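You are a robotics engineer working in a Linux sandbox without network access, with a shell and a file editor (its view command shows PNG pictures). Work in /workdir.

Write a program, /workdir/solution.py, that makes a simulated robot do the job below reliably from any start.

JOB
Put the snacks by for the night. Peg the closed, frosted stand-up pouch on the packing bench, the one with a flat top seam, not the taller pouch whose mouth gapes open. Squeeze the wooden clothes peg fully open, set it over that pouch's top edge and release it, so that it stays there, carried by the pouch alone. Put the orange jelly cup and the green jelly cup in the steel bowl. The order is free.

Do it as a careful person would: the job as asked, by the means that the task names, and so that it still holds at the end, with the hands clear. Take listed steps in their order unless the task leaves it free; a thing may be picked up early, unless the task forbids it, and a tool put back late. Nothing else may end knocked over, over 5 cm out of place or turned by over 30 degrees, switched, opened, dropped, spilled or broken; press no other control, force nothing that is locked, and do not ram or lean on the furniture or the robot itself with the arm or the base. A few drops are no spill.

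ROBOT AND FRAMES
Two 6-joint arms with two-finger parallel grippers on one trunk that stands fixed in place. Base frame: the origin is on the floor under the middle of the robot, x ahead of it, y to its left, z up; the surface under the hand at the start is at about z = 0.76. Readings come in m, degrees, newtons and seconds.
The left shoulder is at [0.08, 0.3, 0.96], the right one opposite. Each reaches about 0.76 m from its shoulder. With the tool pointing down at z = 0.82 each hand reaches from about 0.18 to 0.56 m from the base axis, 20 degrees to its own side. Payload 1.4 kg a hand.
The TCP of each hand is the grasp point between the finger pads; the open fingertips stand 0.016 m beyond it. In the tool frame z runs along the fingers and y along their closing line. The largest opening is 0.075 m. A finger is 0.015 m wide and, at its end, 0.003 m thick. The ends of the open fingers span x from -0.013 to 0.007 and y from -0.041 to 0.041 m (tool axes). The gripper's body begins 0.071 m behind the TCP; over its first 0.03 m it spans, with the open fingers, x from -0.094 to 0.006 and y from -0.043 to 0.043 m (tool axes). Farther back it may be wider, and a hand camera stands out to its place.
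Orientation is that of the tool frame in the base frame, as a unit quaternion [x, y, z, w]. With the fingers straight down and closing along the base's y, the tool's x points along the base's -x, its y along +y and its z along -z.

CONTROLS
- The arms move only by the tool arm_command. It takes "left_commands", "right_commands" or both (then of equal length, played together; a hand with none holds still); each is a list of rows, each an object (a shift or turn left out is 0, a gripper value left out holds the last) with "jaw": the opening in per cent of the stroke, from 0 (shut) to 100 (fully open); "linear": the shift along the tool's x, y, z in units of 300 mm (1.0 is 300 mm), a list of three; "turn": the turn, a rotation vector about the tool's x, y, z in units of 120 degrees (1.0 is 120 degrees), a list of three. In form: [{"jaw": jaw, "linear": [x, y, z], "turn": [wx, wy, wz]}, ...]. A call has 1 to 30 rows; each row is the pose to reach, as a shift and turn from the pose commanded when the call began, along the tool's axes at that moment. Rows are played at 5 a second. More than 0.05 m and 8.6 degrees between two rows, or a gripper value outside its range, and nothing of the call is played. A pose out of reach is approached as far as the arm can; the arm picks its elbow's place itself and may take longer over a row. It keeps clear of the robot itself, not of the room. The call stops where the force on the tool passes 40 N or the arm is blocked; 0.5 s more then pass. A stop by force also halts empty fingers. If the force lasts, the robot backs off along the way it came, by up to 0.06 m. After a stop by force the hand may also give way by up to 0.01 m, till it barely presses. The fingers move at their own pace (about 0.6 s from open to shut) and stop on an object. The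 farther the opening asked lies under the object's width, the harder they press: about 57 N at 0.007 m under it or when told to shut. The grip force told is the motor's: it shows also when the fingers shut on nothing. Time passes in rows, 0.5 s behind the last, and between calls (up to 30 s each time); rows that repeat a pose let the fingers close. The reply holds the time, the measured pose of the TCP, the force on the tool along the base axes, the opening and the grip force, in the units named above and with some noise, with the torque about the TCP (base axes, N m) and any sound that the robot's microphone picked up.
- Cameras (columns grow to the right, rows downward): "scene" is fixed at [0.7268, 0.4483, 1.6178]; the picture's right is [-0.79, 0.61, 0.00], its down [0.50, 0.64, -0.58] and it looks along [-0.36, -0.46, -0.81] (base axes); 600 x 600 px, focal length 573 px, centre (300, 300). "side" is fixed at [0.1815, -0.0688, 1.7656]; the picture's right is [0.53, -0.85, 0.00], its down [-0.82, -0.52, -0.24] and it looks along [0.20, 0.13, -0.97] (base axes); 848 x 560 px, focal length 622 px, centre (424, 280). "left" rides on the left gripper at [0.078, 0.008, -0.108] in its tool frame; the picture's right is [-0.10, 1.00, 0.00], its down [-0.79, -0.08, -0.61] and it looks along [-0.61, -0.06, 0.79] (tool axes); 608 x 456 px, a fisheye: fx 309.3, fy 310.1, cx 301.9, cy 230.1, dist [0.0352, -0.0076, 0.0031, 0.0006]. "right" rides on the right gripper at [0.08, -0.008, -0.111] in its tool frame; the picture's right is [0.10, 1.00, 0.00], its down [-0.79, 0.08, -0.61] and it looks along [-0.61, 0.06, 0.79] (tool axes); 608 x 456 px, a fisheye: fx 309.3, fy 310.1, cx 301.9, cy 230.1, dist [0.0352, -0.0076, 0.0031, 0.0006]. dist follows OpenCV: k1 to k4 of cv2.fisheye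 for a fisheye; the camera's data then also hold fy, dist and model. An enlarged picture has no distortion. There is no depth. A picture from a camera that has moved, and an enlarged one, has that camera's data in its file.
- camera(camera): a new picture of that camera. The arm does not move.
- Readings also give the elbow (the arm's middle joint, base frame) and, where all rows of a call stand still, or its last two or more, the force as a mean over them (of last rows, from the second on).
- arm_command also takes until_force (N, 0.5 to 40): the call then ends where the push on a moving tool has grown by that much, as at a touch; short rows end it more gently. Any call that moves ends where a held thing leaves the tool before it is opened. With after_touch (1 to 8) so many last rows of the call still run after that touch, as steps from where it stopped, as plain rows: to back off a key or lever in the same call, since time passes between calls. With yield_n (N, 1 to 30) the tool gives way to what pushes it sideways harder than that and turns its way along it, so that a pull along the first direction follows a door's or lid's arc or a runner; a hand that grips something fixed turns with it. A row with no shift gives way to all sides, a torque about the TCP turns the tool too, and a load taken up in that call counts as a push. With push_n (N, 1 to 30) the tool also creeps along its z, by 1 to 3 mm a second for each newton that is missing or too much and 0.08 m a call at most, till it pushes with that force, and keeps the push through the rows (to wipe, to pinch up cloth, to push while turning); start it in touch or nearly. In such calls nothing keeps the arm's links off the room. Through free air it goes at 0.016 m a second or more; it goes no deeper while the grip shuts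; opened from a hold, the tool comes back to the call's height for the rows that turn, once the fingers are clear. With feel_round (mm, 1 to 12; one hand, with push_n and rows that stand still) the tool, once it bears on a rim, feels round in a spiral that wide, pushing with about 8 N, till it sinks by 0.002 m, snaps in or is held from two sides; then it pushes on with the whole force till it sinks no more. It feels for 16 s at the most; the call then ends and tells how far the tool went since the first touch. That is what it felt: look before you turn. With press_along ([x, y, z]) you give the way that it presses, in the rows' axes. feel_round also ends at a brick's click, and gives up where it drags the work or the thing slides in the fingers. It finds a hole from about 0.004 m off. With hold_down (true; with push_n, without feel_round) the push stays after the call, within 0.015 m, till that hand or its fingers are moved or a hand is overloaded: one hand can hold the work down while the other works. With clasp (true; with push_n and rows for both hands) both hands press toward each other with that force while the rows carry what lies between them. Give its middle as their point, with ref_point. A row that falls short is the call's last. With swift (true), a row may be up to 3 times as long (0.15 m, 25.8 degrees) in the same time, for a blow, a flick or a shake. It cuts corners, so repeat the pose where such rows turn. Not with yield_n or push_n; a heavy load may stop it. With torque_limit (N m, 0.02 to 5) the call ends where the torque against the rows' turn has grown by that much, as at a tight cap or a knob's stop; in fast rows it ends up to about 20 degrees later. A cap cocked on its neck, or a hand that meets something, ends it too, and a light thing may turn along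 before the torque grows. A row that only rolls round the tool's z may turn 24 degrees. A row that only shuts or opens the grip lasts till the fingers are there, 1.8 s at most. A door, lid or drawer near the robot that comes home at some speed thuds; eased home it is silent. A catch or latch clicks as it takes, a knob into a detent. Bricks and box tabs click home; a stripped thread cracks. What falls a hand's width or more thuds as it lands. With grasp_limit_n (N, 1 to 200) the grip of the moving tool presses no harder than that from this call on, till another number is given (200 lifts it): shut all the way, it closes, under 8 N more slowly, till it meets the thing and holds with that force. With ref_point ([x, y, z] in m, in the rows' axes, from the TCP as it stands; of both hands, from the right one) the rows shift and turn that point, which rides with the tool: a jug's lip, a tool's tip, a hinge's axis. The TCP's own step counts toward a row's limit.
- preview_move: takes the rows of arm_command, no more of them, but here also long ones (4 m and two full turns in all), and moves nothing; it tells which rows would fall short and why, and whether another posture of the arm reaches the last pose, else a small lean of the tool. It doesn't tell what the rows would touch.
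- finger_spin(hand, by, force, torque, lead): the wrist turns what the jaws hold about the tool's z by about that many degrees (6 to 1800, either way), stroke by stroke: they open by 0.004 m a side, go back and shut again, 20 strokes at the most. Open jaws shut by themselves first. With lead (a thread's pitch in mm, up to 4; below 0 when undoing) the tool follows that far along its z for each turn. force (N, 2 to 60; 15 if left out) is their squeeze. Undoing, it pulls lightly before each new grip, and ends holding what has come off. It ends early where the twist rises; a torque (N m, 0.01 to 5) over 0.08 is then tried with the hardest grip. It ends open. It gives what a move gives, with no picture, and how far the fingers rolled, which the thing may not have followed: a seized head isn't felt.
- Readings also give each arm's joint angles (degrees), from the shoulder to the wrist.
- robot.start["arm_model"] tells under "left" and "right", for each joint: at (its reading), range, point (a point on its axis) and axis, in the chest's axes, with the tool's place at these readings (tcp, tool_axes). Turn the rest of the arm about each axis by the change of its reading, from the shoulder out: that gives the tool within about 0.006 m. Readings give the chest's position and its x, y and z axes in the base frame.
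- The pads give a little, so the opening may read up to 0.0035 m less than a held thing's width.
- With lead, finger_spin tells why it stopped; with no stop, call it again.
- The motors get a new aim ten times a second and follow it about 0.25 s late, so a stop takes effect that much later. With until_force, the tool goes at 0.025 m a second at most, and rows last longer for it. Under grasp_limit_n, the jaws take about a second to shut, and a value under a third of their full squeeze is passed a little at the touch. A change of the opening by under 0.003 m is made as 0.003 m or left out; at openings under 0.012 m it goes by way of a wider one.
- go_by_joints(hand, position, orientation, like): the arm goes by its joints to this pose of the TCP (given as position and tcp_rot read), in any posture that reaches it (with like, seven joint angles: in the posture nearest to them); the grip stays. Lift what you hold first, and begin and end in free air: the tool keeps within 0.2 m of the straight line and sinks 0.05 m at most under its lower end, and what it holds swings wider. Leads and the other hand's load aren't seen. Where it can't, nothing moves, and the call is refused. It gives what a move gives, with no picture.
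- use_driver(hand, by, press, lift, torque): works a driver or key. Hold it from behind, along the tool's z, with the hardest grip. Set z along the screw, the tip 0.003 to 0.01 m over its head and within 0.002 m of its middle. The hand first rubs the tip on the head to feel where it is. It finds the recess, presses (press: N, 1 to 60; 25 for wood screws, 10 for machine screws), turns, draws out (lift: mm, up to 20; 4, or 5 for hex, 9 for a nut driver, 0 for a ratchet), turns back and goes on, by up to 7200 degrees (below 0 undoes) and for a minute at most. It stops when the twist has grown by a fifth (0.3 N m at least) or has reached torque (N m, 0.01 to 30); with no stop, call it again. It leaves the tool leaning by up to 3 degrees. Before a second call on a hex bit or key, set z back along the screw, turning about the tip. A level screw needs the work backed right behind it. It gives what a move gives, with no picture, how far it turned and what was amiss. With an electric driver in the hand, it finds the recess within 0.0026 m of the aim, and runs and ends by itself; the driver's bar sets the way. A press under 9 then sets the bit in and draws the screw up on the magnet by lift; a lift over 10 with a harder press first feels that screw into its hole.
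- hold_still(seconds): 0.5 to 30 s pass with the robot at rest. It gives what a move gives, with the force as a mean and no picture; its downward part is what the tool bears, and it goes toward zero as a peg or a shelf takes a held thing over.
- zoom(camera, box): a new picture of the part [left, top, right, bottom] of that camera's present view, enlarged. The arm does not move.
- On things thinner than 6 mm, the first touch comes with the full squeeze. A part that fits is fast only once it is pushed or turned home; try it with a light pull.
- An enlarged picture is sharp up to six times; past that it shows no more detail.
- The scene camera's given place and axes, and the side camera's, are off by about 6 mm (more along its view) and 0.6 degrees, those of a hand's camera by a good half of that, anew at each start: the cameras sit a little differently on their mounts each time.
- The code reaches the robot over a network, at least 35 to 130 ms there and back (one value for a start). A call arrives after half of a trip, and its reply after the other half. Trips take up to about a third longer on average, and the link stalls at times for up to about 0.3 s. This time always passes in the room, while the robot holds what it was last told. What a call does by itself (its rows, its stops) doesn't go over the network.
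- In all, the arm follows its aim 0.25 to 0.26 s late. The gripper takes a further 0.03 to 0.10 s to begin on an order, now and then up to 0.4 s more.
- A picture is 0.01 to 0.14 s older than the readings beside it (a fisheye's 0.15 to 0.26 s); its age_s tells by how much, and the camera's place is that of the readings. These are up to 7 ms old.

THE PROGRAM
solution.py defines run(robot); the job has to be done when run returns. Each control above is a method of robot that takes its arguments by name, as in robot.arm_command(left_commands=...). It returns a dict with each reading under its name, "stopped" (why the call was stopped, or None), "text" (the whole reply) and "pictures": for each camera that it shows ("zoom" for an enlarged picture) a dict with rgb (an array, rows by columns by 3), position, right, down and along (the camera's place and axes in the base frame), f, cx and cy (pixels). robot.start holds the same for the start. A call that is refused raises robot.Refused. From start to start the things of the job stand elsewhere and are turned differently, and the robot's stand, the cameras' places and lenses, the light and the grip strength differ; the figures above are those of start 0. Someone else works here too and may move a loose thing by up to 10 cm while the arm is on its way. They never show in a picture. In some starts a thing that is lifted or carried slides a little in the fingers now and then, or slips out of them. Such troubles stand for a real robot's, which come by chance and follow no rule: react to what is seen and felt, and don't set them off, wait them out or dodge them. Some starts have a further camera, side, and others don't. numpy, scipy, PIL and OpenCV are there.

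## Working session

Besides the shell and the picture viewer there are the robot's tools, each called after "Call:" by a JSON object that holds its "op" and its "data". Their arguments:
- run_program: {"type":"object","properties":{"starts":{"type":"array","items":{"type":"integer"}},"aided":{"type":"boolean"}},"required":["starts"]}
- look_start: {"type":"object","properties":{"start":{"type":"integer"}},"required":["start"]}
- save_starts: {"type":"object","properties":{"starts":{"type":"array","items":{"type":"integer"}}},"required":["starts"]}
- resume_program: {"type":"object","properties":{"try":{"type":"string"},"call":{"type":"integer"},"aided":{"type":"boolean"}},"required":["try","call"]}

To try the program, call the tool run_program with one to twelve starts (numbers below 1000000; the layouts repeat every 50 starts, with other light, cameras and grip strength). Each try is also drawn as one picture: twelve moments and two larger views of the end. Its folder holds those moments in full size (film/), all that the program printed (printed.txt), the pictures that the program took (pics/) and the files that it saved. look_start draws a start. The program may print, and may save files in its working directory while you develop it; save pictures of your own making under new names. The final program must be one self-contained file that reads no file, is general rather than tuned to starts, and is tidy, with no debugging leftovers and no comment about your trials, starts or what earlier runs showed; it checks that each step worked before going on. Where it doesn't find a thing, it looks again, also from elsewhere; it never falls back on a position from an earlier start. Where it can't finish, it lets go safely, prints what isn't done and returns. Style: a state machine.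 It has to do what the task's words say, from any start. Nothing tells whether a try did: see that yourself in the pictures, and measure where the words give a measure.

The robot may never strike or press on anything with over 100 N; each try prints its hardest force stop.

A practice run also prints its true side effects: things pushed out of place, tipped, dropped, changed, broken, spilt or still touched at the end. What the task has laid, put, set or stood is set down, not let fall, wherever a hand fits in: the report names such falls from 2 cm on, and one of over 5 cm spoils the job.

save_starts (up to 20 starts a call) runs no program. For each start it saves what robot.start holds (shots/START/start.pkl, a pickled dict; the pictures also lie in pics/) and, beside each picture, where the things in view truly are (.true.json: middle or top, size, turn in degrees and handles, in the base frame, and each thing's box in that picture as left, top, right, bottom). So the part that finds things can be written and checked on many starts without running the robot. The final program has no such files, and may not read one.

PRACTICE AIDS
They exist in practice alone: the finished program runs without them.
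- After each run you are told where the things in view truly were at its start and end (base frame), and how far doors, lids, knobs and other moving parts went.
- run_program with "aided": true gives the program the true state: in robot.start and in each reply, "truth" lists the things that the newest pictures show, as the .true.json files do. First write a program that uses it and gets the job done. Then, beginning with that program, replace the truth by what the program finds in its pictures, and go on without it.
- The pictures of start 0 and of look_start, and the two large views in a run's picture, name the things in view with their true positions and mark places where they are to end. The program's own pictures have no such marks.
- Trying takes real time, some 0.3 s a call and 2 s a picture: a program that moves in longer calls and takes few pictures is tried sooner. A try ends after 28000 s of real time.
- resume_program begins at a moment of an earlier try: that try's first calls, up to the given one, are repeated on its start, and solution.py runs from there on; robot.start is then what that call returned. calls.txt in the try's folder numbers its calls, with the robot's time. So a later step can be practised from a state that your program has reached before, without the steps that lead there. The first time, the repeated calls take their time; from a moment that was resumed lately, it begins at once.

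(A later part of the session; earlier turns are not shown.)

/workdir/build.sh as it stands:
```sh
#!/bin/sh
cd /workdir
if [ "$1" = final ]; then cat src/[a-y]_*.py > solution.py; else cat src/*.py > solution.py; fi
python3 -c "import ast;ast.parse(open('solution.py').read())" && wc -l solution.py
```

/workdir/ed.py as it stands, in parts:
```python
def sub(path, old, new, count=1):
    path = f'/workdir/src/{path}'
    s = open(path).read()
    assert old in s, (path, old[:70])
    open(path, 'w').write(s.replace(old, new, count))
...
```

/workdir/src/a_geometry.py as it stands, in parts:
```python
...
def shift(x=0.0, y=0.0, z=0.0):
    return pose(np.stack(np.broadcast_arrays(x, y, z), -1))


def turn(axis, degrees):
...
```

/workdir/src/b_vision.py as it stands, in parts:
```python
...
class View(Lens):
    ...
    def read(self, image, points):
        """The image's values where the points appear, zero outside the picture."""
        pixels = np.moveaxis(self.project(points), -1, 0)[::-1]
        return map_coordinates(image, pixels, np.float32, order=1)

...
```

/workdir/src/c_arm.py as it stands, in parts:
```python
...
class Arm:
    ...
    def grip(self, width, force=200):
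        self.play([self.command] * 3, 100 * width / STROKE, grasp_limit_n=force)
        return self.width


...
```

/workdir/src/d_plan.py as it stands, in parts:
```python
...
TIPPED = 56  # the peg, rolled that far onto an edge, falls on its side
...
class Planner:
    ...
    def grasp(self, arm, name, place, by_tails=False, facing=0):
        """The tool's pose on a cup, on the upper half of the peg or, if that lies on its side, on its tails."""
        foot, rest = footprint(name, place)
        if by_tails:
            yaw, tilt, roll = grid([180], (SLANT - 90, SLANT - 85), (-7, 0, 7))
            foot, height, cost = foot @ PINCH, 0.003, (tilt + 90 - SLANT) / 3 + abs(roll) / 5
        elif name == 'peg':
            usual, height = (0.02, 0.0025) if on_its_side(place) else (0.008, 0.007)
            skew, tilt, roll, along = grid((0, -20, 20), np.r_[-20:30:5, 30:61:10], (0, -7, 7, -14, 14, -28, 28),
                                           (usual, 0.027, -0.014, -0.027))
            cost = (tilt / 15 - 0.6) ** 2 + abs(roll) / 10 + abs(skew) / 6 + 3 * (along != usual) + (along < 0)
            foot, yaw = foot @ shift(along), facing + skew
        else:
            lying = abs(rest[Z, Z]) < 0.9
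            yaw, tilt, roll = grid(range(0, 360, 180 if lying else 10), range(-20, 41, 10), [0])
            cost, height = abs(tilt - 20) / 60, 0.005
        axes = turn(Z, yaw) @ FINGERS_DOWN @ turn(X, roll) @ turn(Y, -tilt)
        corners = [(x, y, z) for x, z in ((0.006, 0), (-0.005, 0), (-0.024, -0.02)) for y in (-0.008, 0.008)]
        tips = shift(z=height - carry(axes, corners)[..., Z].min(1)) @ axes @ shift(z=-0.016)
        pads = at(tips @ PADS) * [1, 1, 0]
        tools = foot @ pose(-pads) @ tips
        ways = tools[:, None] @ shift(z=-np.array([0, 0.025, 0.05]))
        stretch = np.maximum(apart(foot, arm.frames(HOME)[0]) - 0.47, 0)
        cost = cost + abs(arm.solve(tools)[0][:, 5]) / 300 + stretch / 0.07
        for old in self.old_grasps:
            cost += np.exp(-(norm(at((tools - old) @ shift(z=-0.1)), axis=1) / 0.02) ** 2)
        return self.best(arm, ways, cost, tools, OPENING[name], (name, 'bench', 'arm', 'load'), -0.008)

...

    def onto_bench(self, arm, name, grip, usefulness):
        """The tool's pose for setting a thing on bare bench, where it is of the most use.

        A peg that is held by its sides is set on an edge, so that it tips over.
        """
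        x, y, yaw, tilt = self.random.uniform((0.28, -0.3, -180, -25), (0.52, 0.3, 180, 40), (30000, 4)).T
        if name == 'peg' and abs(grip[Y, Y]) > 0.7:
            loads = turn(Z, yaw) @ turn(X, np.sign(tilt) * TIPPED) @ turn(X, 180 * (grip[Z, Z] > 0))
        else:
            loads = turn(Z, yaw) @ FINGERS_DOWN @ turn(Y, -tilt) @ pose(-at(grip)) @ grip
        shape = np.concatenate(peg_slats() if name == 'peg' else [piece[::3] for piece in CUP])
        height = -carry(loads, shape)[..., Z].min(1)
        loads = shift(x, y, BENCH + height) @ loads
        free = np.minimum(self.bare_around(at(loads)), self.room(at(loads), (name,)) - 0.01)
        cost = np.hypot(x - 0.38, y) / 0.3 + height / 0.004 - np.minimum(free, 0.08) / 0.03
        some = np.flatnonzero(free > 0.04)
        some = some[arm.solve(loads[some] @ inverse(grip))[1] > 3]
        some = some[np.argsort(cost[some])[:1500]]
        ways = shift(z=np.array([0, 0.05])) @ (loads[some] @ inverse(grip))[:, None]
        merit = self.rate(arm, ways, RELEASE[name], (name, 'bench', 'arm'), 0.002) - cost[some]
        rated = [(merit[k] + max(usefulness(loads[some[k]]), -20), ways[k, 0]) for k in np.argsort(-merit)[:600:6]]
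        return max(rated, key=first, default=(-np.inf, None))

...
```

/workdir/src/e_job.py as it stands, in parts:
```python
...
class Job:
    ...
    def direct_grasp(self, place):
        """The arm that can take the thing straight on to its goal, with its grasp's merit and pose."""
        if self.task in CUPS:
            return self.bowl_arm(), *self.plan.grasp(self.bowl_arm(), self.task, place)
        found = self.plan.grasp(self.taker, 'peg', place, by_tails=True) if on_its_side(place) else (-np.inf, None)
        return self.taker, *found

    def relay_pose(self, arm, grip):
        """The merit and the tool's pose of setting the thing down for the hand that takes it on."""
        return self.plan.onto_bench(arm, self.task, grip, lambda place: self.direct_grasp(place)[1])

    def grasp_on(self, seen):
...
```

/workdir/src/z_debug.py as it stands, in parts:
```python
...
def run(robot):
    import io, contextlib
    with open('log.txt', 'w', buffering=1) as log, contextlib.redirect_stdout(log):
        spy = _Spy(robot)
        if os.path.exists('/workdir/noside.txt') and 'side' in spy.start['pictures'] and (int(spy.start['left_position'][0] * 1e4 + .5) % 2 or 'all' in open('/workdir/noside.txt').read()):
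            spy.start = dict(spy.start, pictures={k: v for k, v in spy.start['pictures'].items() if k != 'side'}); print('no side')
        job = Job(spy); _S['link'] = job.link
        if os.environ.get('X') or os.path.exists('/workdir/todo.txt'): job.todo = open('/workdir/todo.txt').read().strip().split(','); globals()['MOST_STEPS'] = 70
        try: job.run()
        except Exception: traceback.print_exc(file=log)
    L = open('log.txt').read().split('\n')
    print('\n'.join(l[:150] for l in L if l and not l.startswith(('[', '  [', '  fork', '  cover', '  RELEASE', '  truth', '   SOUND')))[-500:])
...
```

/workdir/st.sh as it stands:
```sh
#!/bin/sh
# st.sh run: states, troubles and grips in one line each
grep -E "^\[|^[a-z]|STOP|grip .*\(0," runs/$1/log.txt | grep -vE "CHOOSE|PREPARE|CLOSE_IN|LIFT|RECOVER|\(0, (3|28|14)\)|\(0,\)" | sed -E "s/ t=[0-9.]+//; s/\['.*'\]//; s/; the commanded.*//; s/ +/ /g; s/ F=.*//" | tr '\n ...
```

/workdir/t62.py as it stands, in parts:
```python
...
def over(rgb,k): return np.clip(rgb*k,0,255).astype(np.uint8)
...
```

```bash
cd /workdir && cat > p1.py <<'E'
from ed import *
sub(D, '''            foot, yaw = foot @ shift(along), facing + skew
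''', '''            foot, yaw, height = foot @ shift(along), facing + skew, np.maximum(height - abs(roll) / 7000, 0.0025)
''')
sub(D, '''    def onto_bench(self, arm, name, grip, usefulness):
        """The tool's pose for setting a thing on bare bench, where it is of the most use.

        A peg that is held by its sides is set on an edge, so that it tips over.
        """
        x, y, yaw, tilt = self.random.uniform((0.28, -0.3, -180, -25), (0.52, 0.3, 180, 40), (30000, 4)).T
        if name == 'peg' and abs(grip[Y, Y]) > 0.7:
''', '''    def onto_bench(self, arm, name, grip, usefulness, on_edge=False):
        """The tool's pose for setting a thing on bare bench, where it is of the most use.

        A peg that is set on an edge tips over onto its side.
        """
        x, y, yaw, tilt = self.random.uniform((0.28, -0.3, -180, -25), (0.52, 0.3, 180, 60), (30000, 4)).T
        if on_edge:
''')
sub(D, "turn(X, np.sign(tilt) * TIPPED)", "turn(X, np.sign(tilt - 15) * TIPPED)")
sub(E, '''        return self.plan.onto_bench(arm, self.task, grip, lambda place: self.direct_grasp(place)[1])
''', '''        conditions = arm, self.task, grip, lambda place: self.direct_grasp(place)[1]
        by_sides = self.task == 'peg' and abs(grip[Y, Y]) > 0.7
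        found = self.plan.onto_bench(*conditions, on_edge=by_sides)
        return self.plan.onto_bench(*conditions) if by_sides and not np.isfinite(found[0]) else found
''')
E
python3 p1.py && cat ed.py && grep -n "def fit_any_cup" -A10 src/b_vision.py
```

```text
def sub(path, old, new, count=1):
    path = f'/workdir/src/{path}'
    s = open(path).read()
    assert old in s, (path, old[:70])
    open(path, 'w').write(s.replace(old, new, count))
def between(path, a, b, new):
    path = f'/workdir/src/{path}'
    s = open(path).read()
    i = s.index(a); j = s.index(b, i + 1)
    open(path, 'w').write(s[:i] + new + s[j:])
A, B, C, D, E, G = 'a_geometry.py', 'b_vision.py', 'c_arm.py', 'd_plan.py', 'e_job.py', 'z_debug.py'
284:def fit_any_cup(view, colour, foot, doubt):
285-    """Fits the cup standing on its flange or, if that fits badly, in the other ways it can rest."""
286-    upright, lying, inverted = RESTS[colour]
287-    place, quality = fit_cup(view, colour, foot @ upright, doubt)
288-    if quality > 0.8:
289-        return place, quality
290-    guesses = [foot @ inverted, *(foot @ turn(Z, np.arange(0, 360, 45)) @ lying)]
291-    tipped = max((fit_cup(view, colour, guess, np.r_[doubt[:3], 10, 3, 10]) for guess in guesses), key=second)
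292-    return tipped if tipped[1] > max(quality + 0.15, 0.7) else (place, quality)
293-
294-
```

```bash
cd /workdir && cat > p1.py <<'E'
from ed import *
sub(D, "turn(X, np.sign(tilt - 15) * TIPPED) @ turn(X, 180 * (grip[Z, Z] > 0))", "turn(X, self.random.choice((-TIPPED, TIPPED), len(x)) + 180 * (grip[Z, Z] > 0))")
sub(B, "max(quality + 0.15, 0.7)", "max(quality + 0.05, 0.7)")
sub(D, "cost, height = abs(tilt - 20) / 60, 0.005", "cost, height = abs(tilt - 20) / 60 + 3 * lying * (yaw == 0), 0.005  # from there its lid hides the jelly")
E
python3 p1.py && sed -n 104,120p src/a_geometry.py; grep -n "def footprint" -A12 src/a_geometry.py; echo peg > todo.txt; sed -i "s/globals()\['MOST_STEPS'\] = 70/globals()['MOST_STEPS'] = 85/" src/z_debug.py; ./build.sh
```

```text
# Heat sealer, only an obstacle: half size of its base, and its raised lever seen from there.
SEALER_HALF = np.array([0.16, 0.04, 0.04])
SEALER_LEVER = shift(-0.017, 0, 0.102) @ turn(Y, 20)

# The ways in which each thing can rest, seen from a level frame on the bench under it.
RESTS = {
    'peg': [shift(z=PEG_HALF[Y if roll % 180 else Z]) @ turn(X, roll) for roll in range(0, 360, 90)],
    'bowl': [shift(z=BOWL_HEIGHT)],
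    'pouch': [shift(z=ROLLS_HEIGHT)],
    **dict.fromkeys(CUPS, [shift(), shift(z=0.0183) @ turn(Y, 112), shift(z=0.0225) @ turn(Y, 180)]),
}


def footprint(name, place):
    """The level frame on the bench under a thing, and the way it rests there."""
    rest = max(RESTS[name], key=lambda rest: rest[Z, :3] @ place[Z, :3])
    return shift(*at(place)[:2], BENCH) @ turn(Z, heading(place @ inverse(rest))), rest
117:def footprint(name, place):
118-    """The level frame on the bench under a thing, and the way it rests there."""
119-    rest = max(RESTS[name], key=lambda rest: rest[Z, :3] @ place[Z, :3])
120-    return shift(*at(place)[:2], BENCH) @ turn(Z, heading(place @ inverse(rest))), rest
121-
122-
123-def settle(name, place):
124-    """The nearest pose in which a thing rests on the bench."""
125-    foot, rest = footprint(name, place)
126-    return foot @ rest
127-
128-
129-def peg_slats(opening=0.0):
1935 solution.py
```

Call:
{"op": "run_program", "data": {"starts": [710,757,716,721], "aided": true}}

```text
start 710: the program ran to its end; ended at 348 s after 181 calls; force stops 0; side effects: none; picture: runs/125_start710/film.png
truly, at the start (base frame, m): clothes peg jaw middle [0.362, -0.066, 0.769], turned to -0.0 degrees (shut 0.0, open 12.0); clothes peg middle [0.36, -0.07, 0.763], turned 66.0 degrees; green wafer roll pouch middle [0.492, 0.059, 0.84], turned 11.0 degrees; jelly cup middle [0.457, 0.171, 0.771], turned -81.0 degrees; steel mixing bowl middle [0.63, -0.125, 0.805], turned -103.0 degrees; jelly cup middle [0.444, -0.223, 0.771], turned 18.0 degrees; memo pad middle [0.579, 0.28, 0.764], turned -110.0 degrees; sealer timer dial middle [0.561, -0.415, 0.791], turned to 0.0 degrees (shut 0.0, open 240.0); clear wrapper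 middle [0.621, 0.311, 0.76], its own corners [[0.588, 0.349, 0.76], [0.58, 0.28, 0.76], [0.655, 0.272, 0.76], [0.662, 0.341, 0.76]], 100% lying open; sealer arm middle [0.713, -0.42, 0.902], turned to -0.0 degrees (shut 0.0, open 20.0); heat sealer middle [0.73, -0.42, 0.809], turned -90.0 degrees; tea carton flap middle [0.727, 0.162, 0.768], turned to 52.0 degrees (shut 0.0, open 88.0); foil tea packet middle [0.795, 0.167, 0.77], turned 94.0 degrees; tea carton middle [0.793, 0.167, 0.772], turned 94.0 degrees
truly, at the end (base frame, m): clothes peg jaw middle [0.472, 0.054, 0.948], turned to 6.2 degrees (shut 0.0, open 12.0); clothes peg middle [0.471, 0.061, 0.953], turned 171.0 degrees; green wafer roll pouch middle [0.491, 0.061, 0.84], turned 10.0 degrees; jelly cup middle [0.457, 0.171, 0.771], turned -81.0 degrees; steel mixing bowl middle [0.63, -0.125, 0.805], turned -103.0 degrees; jelly cup middle [0.444, -0.223, 0.771], turned 18.0 degrees; sealer timer dial middle [0.561, -0.415, 0.791], turned to 0.0 degrees (shut 0.0, open 240.0); memo pad middle [0.579, 0.28, 0.764], turned -110.0 degrees; clear wrapper middle [0.621, 0.311, 0.76], its own corners [[0.588, 0.349, 0.76], [0.58, 0.28, 0.76], [0.655, 0.272, 0.76], [0.662, 0.341, 0.76]], 100% lying open; sealer arm middle [0.713, -0.42, 0.902], turned to -0.0 degrees (shut 0.0, open 20.0)
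truly, parts that move: clothes peg jaw turns from 0 (shut) to 12 (open) degrees: -0 at the start, -0 to 12 on the way, 6.2 at the end; sealer timer dial turns from 0 (shut) to 240 (open) degrees: 0 at the start, 0 to 0 on the way, 0 at the end; sealer arm turns from 0 (shut) to 20 (open) degrees: -0 at the start, -0 to -0 on the way, -0 at the end; tea carton flap turns from 0 (shut) to 88 (open) degrees: 52 at the start, 52 to 52 on the way, 52 at the end
no side
_deliver: dropped on purpose
All done.

start 757: the program ran to its end; ended at 1145 s after 582 calls; force stops 0; side effects: none; picture: runs/125_start757/film.png
truly, at the start (base frame, m): clothes peg jaw middle [0.363, 0.069, 0.769], turned to -0.0 degrees (shut 0.0, open 12.0); clothes peg middle [0.367, 0.071, 0.763], turned -151.0 degrees; green wafer roll pouch middle [0.485, 0.106, 0.84], turned 63.0 degrees; jelly cup middle [0.306, 0.134, 0.771], turned -79.0 degrees; steel mixing bowl middle [0.578, -0.192, 0.805], turned -129.0 degrees; jelly cup middle [0.354, -0.072, 0.771], turned -92.0 degrees; memo pad middle [0.579, 0.28, 0.764], turned -110.0 degrees; sealer timer dial middle [0.561, -0.415, 0.791], turned to 0.0 degrees (shut 0.0, open 240.0); clear wrapper middle [0.621, 0.311, 0.76], its own corners [[0.588, 0.349, 0.76], [0.58, 0.28, 0.76], [0.655, 0.272, 0.76], [0.662, 0.341, 0.76]], 100% lying open; sealer arm middle [0.713, -0.42, 0.902], turned to -0.0 degrees (shut 0.0, open 20.0); heat sealer middle [0.73, -0.42, 0.809], turned -90.0 degrees; tea carton flap middle [0.727, 0.162, 0.768], turned to 52.0 degrees (shut 0.0, open 88.0); foil tea packet middle [0.795, 0.167, 0.77], turned 94.0 degrees; tea carton middle [0.793, 0.167, 0.772], turned 94.0 degrees
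truly, at the end (base frame, m): clothes peg jaw middle [0.382, -0.17, 0.765], turned to -0.0 degrees (shut 0.0, open 12.0); clothes peg middle [0.375, -0.174, 0.765], turned 78.0 degrees; green wafer roll pouch middle [0.485, 0.106, 0.839]; jelly cup middle [0.306, 0.134, 0.771], turned -79.0 degrees; steel mixing bowl middle [0.578, -0.192, 0.805], turned -129.0 degrees; jelly cup middle [0.354, -0.072, 0.771], turned -92.0 degrees; sealer timer dial middle [0.561, -0.415, 0.791], turned to 0.0 degrees (shut 0.0, open 240.0); memo pad middle [0.579, 0.28, 0.764], turned -110.0 degrees; clear wrapper middle [0.621, 0.311, 0.76], its own corners [[0.588, 0.349, 0.76], [0.58, 0.28, 0.76], [0.655, 0.272, 0.76], [0.662, 0.341, 0.76]], 100% lying open; sealer arm middle [0.713, -0.42, 0.902], turned to -0.0 degrees (shut 0.0, open 20.0)
truly, parts that move: clothes peg jaw turns from 0 (shut) to 12 (open) degrees: -0 at the start, -0 to 12 on the way, -0 at the end; sealer timer dial turns from 0 (shut) to 240 (open) degrees: 0 at the start, 0 to 0 on the way, 0 at the end; sealer arm turns from 0 (shut) to 20 (open) degrees: -0 at the start, -0 to -0 on the way, -0 at the end; tea carton flap turns from 0 (shut) to 88 (open) degrees: 52 at the start, 52 to 52 on the way, 52 at the end
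no side
_deliver: dropped on purpose
take: the peg is not where it was
close_in: the fingers do not get to the peg
close_in: the fingers do not get to the peg
close_in: the fingers do not get to the peg
close_in: the fingers do not get to the peg
feel_edge: the pouch's top edge is not to be felt
feel_edge: the pouch's top edge is not to be felt
feel_edge: the pouch's top edge is not to be felt
feel_edge: the pouch's top edge is not to be felt
Not done: the peg on the closed pouch

start 716: the program ran to its end; ended at 668 s after 437 calls; force stops 0; side effects: none; picture: runs/125_start716/film.png
truly, at the start (base frame, m): clothes peg jaw middle [0.43, 0.088, 0.769], turned to -0.0 degrees (shut 0.0, open 12.0); clothes peg middle [0.425, 0.087, 0.763], turned 9.0 degrees; green wafer roll pouch middle [0.549, 0.181, 0.84], turned -66.0 degrees; jelly cup middle [0.364, 0.317, 0.771], turned -86.0 degrees; steel mixing bowl middle [0.658, -0.167, 0.805], turned -7.0 degrees; jelly cup middle [0.362, -0.155, 0.771], turned -140.0 degrees; sealer timer dial middle [0.511, -0.365, 0.791], turned to 0.0 degrees (shut 0.0, open 240.0); memo pad middle [0.529, 0.33, 0.764], turned -110.0 degrees; clear wrapper middle [0.571, 0.361, 0.76], its own corners [[0.538, 0.399, 0.76], [0.53, 0.33, 0.76], [0.605, 0.322, 0.76], [0.612, 0.391, 0.76]], 100% lying open; sealer arm middle [0.663, -0.37, 0.902], turned to -0.0 degrees (shut 0.0, open 20.0); heat sealer middle [0.68, -0.37, 0.809], turned -90.0 degrees; tea carton flap middle [0.677, 0.212, 0.768], turned to 52.0 degrees (shut 0.0, open 88.0); foil tea packet middle [0.745, 0.217, 0.77], turned 94.0 degrees; tea carton middle [0.743, 0.217, 0.772], turned 94.0 degrees; spiral biscuit middle [0.807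, 0.437, 0.777], turned 137.0 degrees; spiral biscuit middle [0.802, 0.463, 0.791], turned 128.0 degrees
truly, at the end (base frame, m): clothes peg jaw middle [0.538, 0.213, 0.948], turned to 5.1 degrees (shut 0.0, open 12.0); clothes peg middle [0.532, 0.21, 0.953], turned 138.0 degrees; green wafer roll pouch middle [0.549, 0.181, 0.84], turned -66.0 degrees; jelly cup middle [0.364, 0.317, 0.771], turned -86.0 degrees; steel mixing bowl middle [0.658, -0.167, 0.805], turned -7.0 degrees; jelly cup middle [0.362, -0.155, 0.771], turned -140.0 degrees; sealer timer dial middle [0.511, -0.365, 0.791], turned to 0.0 degrees (shut 0.0, open 240.0); sealer arm middle [0.663, -0.37, 0.902], turned to -0.0 degrees (shut 0.0, open 20.0); memo pad middle [0.529, 0.33, 0.764], turned -110.0 degrees; clear wrapper middle [0.571, 0.361, 0.76], its own corners [[0.538, 0.399, 0.76], [0.53, 0.33, 0.76], [0.605, 0.322, 0.76], [0.612, 0.391, 0.76]], 100% lying open; heat sealer middle [0.68, -0.37, 0.809], turned -90.0 degrees; tea carton flap middle [0.677, 0.212, 0.768], turned to 52.0 degrees (shut 0.0, open 88.0)
truly, parts that move: clothes peg jaw turns from 0 (shut) to 12 (open) degrees: -0 at the start, -0 to 12 on the way, 5.1 at the end; sealer timer dial turns from 0 (shut) to 240 (open) degrees: 0 at the start, 0 to 0 on the way, 0 at the end; sealer arm turns from 0 (shut) to 20 (open) degrees: -0 at the start, -0 to -0 on the way, -0 at the end; tea carton flap turns from 0 (shut) to 88 (open) degrees: 52 at the start, 52 to 52 on the way, 52 at the end
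no side
   STOP stopped in row 2 (left hand): the held thing left the tool; the commanded pose is now the measured one
lift: the peg is not in the left hand
_deliver: dropped on purpose
lift: the peg is not in the left hand
   STOP stopped in row 5 (left hand): the held thing left the tool; the commanded pose is now the measured one
lift: the peg is not in the left hand
All done.

start 721: the program ran to its end; ended at 400 s after 205 calls; force stops 0; side effects: none; picture: runs/125_start721/film.png
truly, at the start (base frame, m): clothes peg jaw middle [0.428, -0.01, 0.769], turned to -0.0 degrees (shut 0.0, open 12.0); clothes peg middle [0.424, -0.012, 0.763], turned 30.0 degrees; green wafer roll pouch middle [0.557, 0.031, 0.84], turned 31.0 degrees; jelly cup middle [0.402, 0.076, 0.771], turned -82.0 degrees; steel mixing bowl middle [0.476, -0.237, 0.805], turned 113.0 degrees; jelly cup middle [0.282, -0.322, 0.771], turned 170.0 degrees; memo pad middle [0.529, 0.23, 0.764], turned -110.0 degrees; clear wrapper middle [0.571, 0.261, 0.76], its own corners [[0.538, 0.299, 0.76], [0.53, 0.23, 0.76], [0.605, 0.222, 0.76], [0.612, 0.291, 0.76]], 100% lying open; sealer timer dial middle [0.511, -0.465, 0.791], turned to 0.0 degrees (shut 0.0, open 240.0); sealer arm middle [0.663, -0.47, 0.902], turned to -0.0 degrees (shut 0.0, open 20.0); heat sealer middle [0.68, -0.47, 0.809], turned -90.0 degrees; tea carton flap middle [0.677, 0.112, 0.768], turned to 52.0 degrees (shut 0.0, open 88.0); foil tea packet middle [0.745, 0.117, 0.77], turned 94.0 degrees; tea carton middle [0.743, 0.117, 0.772], turned 94.0 degrees; spiral biscuit middle [0.802, 0.363, 0.791], turned 128.0 degrees; spiral biscuit middle [0.801, 0.36, 0.778], turned -111.0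 degrees
truly, at the end (base frame, m): clothes peg jaw middle [0.517, 0.009, 0.95], turned to 4.1 degrees (shut 0.0, open 12.0); clothes peg middle [0.521, 0.004, 0.954], turned -122.0 degrees; green wafer roll pouch middle [0.558, 0.03, 0.84], turned 29.0 degrees; jelly cup middle [0.402, 0.076, 0.771], turned -82.0 degrees; steel mixing bowl middle [0.476, -0.237, 0.805], turned 113.0 degrees; jelly cup middle [0.282, -0.322, 0.771], turned 170.0 degrees; sealer timer dial middle [0.511, -0.465, 0.791], turned to 0.0 degrees (shut 0.0, open 240.0); memo pad middle [0.529, 0.23, 0.764], turned -110.0 degrees; sealer arm middle [0.663, -0.47, 0.902], turned to -0.0 degrees (shut 0.0, open 20.0); clear wrapper middle [0.571, 0.261, 0.76], its own corners [[0.538, 0.299, 0.76], [0.53, 0.23, 0.76], [0.605, 0.222, 0.76], [0.612, 0.291, 0.76]], 100% lying open; heat sealer middle [0.68, -0.47, 0.809], turned -90.0 degrees
truly, parts that move: clothes peg jaw turns from 0 (shut) to 12 (open) degrees: -0 at the start, -0 to 12 on the way, 4.1 at the end; sealer timer dial turns from 0 (shut) to 240 (open) degrees: 0 at the start, 0 to 0 on the way, 0 at the end; sealer arm turns from 0 (shut) to 20 (open) degrees: -0 at the start, -0 to -0 on the way, -0 at the end; tea carton flap turns from 0 (shut) to 88 (open) degrees: 52 at the start, 52 to 52 on the way, 52 at the end
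no side
_deliver: dropped on purpose
inspect: the peg is not where it was
feel_edge: the pouch is not where it was
All done.
```

```bash
cd /workdir; ./st.sh 125_start757 | cut -c1-1500; grep -n "SOFT" runs/125_start757/log.txt | head -2 | cut -c1-150; grep -E "side pouch|scene pouch" runs/125_start757/log.txt | sed -E 's/ +/ /g' | awk '{print $1, ($0 ~ /err/ ? "ok" : "SOFT")}' | tr '\n' ' '; echo; ./st.sh 125_start721; ./st.sh 125_start716
```

```text
no side|[9] INSPECT None|[18] TAKE right| [29] grip left (0, 200) -> 0.0092|[41] INSPECT left|[50] TAKE right|take: the peg is not where it was|[60] INSPECT left|[69] TAKE left|close_in: the fingers do not get to the peg|[87] INSPECT left|[96] TAKE right|close_in: the fingers do not get to the peg|[115] INSPECT left|[124] TAKE left|close_in: the fingers do not get to the peg|[144] INSPECT left|[153] TAKE left|[156] TAKE left|close_in: the fingers do not get to the peg|[179] INSPECT left|[188] TAKE left| [203] grip left (0, 200) -> 0.0109|[204] RELAY left|[219] INSPECT left|[228] TAKE right| [237] grip right (0, 200) -> 0.0081|[242] APPROACH right|[244] HOVER right|[256] FEEL_EDGE right|feel_edge: the pouch's top edge is not to be felt|[306] INSPECT right|[315] TAKE right| [325] grip right (0, 200) -> 0.0077|[330] APPROACH right|[332] HOVER right|[344] FEEL_EDGE right|feel_edge: the pouch's top edge is not to be felt|[393] INSPECT right|[402] TAKE right| [412] grip right (0, 200) -> 0.0076|[417] APPROACH right|[419] HOVER right|[432] FEEL_EDGE right|feel_edge: the pouch's top edge is not to be felt|[479] INSPECT right|[488] TAKE right| [497] grip right (0, 200) -> 0.0078|[502] APPROACH right|[504] HOVER right|[516] FEEL_EDGE right|feel_edge: the pouch's top edge is not to be felt|[562] INSPECT right|[571] TAKE right|[580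] GIVE_UP right|
451:  [249] see_mouth [-89.  -13.3  38.4] tip 0.4 lean 4.7 skew -0.0 w=0.0083 SOFT
456:  [252] see_mouth [-45.5   2.9  14.7] tip 0.9 lean 1.4 skew -0.8 w=0.0083 SOFT
[6] ok [12] ok [38] ok [44] ok [57] ok [63] ok [84] ok [90] ok [112] ok [118] ok [141] ok [147] ok [176] SOFT [182] SOFT [216] SOFT [222] SOFT [303] SOFT [309] SOFT [390] SOFT [396] SOFT [476] SOFT [482] SOFT [559] SOFT [565] SOFT 
no side|[13] INSPECT None|[22] TAKE right| [37] grip right (0, 200) -> 0.009|[49] INSPECT right|inspect: the peg is not where it was|[62] INSPECT right|[71] TAKE right|[74] TAKE right| [87] grip right (0, 200) -> 0.0092|[88] RELAY right|[103] INSPECT right|[111] TAKE right|[114] TAKE right| [124] grip right (0, 200) -> 0.0076|[129] APPROACH right|[131] HOVER right|[144] FEEL_EDGE right|feel_edge: the pouch is not where it was|[152] APPROACH right|[153] HOVER right|[166] FEEL_EDGE right|[187] STRADDLE right|[196] EASE right| [198] grip right (0, 6) -> 0.0098|[198] LET_GO right|[201] CHECK_PEG right|
no side|[11] SEARCH None|[51] SEARCH None|[60] INSPECT None|[68] TAKE left|[71] TAKE left| [83] grip left (0, 200) -> 0.0085| STOP stopped in row 2 (left hand): the held thing left the tool|lift: the peg is not in the left hand|[93] SEARCH left|[102] INSPECT left|[110] TAKE left| [120] grip left (0, 200) -> 0.0087|[134] SEARCH left|[155] INSPECT left|[163] TAKE left| [183] grip left (0, 200) -> 0.0|lift: the peg is not in the left hand|[193] SEARCH left|[212] INSPECT left|[221] TAKE left| [234] grip left (0, 200) -> 0.0092|[235] RELAY left|[249] INSPECT left|[257] TAKE left| [269] grip left (0, 200) -> 0.0079| STOP stopped in row 5 (left hand): the held thing left the tool|lift: the peg is not in the left hand|[282] SEARCH left|[318] INSPECT left|[326] TAKE left| [340]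 grip left (0, 200) -> 0.009|[341] RELAY left|[355] INSPECT left|[363] TAKE left| [377] grip left (0, 200) -> 0.0078|[382] APPROACH left|[384] HOVER left|[398] FEEL_EDGE left|[415] STRADDLE left|[428] EASE left| [430] grip left (0, 6) -> 0.0097|[430] LET_GO left|[433] CHECK_PEG left|
```

```bash
cd /workdir && rm -f todo.txt drop.txt && ./build.sh final && python3 lint.py | grep -v "no doc"; cat > t83.py <<'E'
import re,glob,numpy as np
out={'hand':[], 'fixed':[]}
for d in sorted(glob.glob('runs/1*_start*')):
    n=int(d.split('/')[1].split('_')[0])
    if n not in (100,105,106,107,108,113): continue
    try: L=open(d+'/log.txt').read().split('\n')
    except: continue
    state=''; groups={}
    for l in L:
        m=re.match(r'\[\d+\] t=\S+ (\w+)',l)
        if m: state=m.group(1)
        m=re.match(r'  \[(\d+)\] #\d+ (\w+) (green|orange) q=([\d.]+)',l)
        if m and state in('INSPECT','CHOOSE'):
            groups.setdefault((m.group(1),m.group(2),m.group(3)),[]).append(float(m.group(4)))
    for k,q in groups.items():
        out['hand' if k[1] in('left','right') else 'fixed'].append((d[5:],k,q[0],max(q[1:],default=0)))
for k,v in out.items():
    q=np.array([r[2] for r in v]); print(k,len(v),np.percentile(q,[1,5,25,50]))
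    ch=[r for r in v if r[3]>max(r[2]+0.05,0.7)]
    print(' lying now',len(ch),'before',sum(r[3]>r[2]+0.15 for r in ch))
    if k=='hand': print([r for r in v if r[2]<=0.8])
E
python3 t83.py
```

```text
1783 solution.py
[]
undefined set()
hand 92 [0.471  0.8555 0.91   0.96  ]
 lying now 1 before 1
[('113_start606', ('107', 'right', 'orange'), 0.48, 0.76), ('113_start606', ('121', 'left', 'orange'), 0.38, 0.6)]
fixed 419 [0.34  0.37  0.865 0.94 ]
 lying now 4 before 1
```

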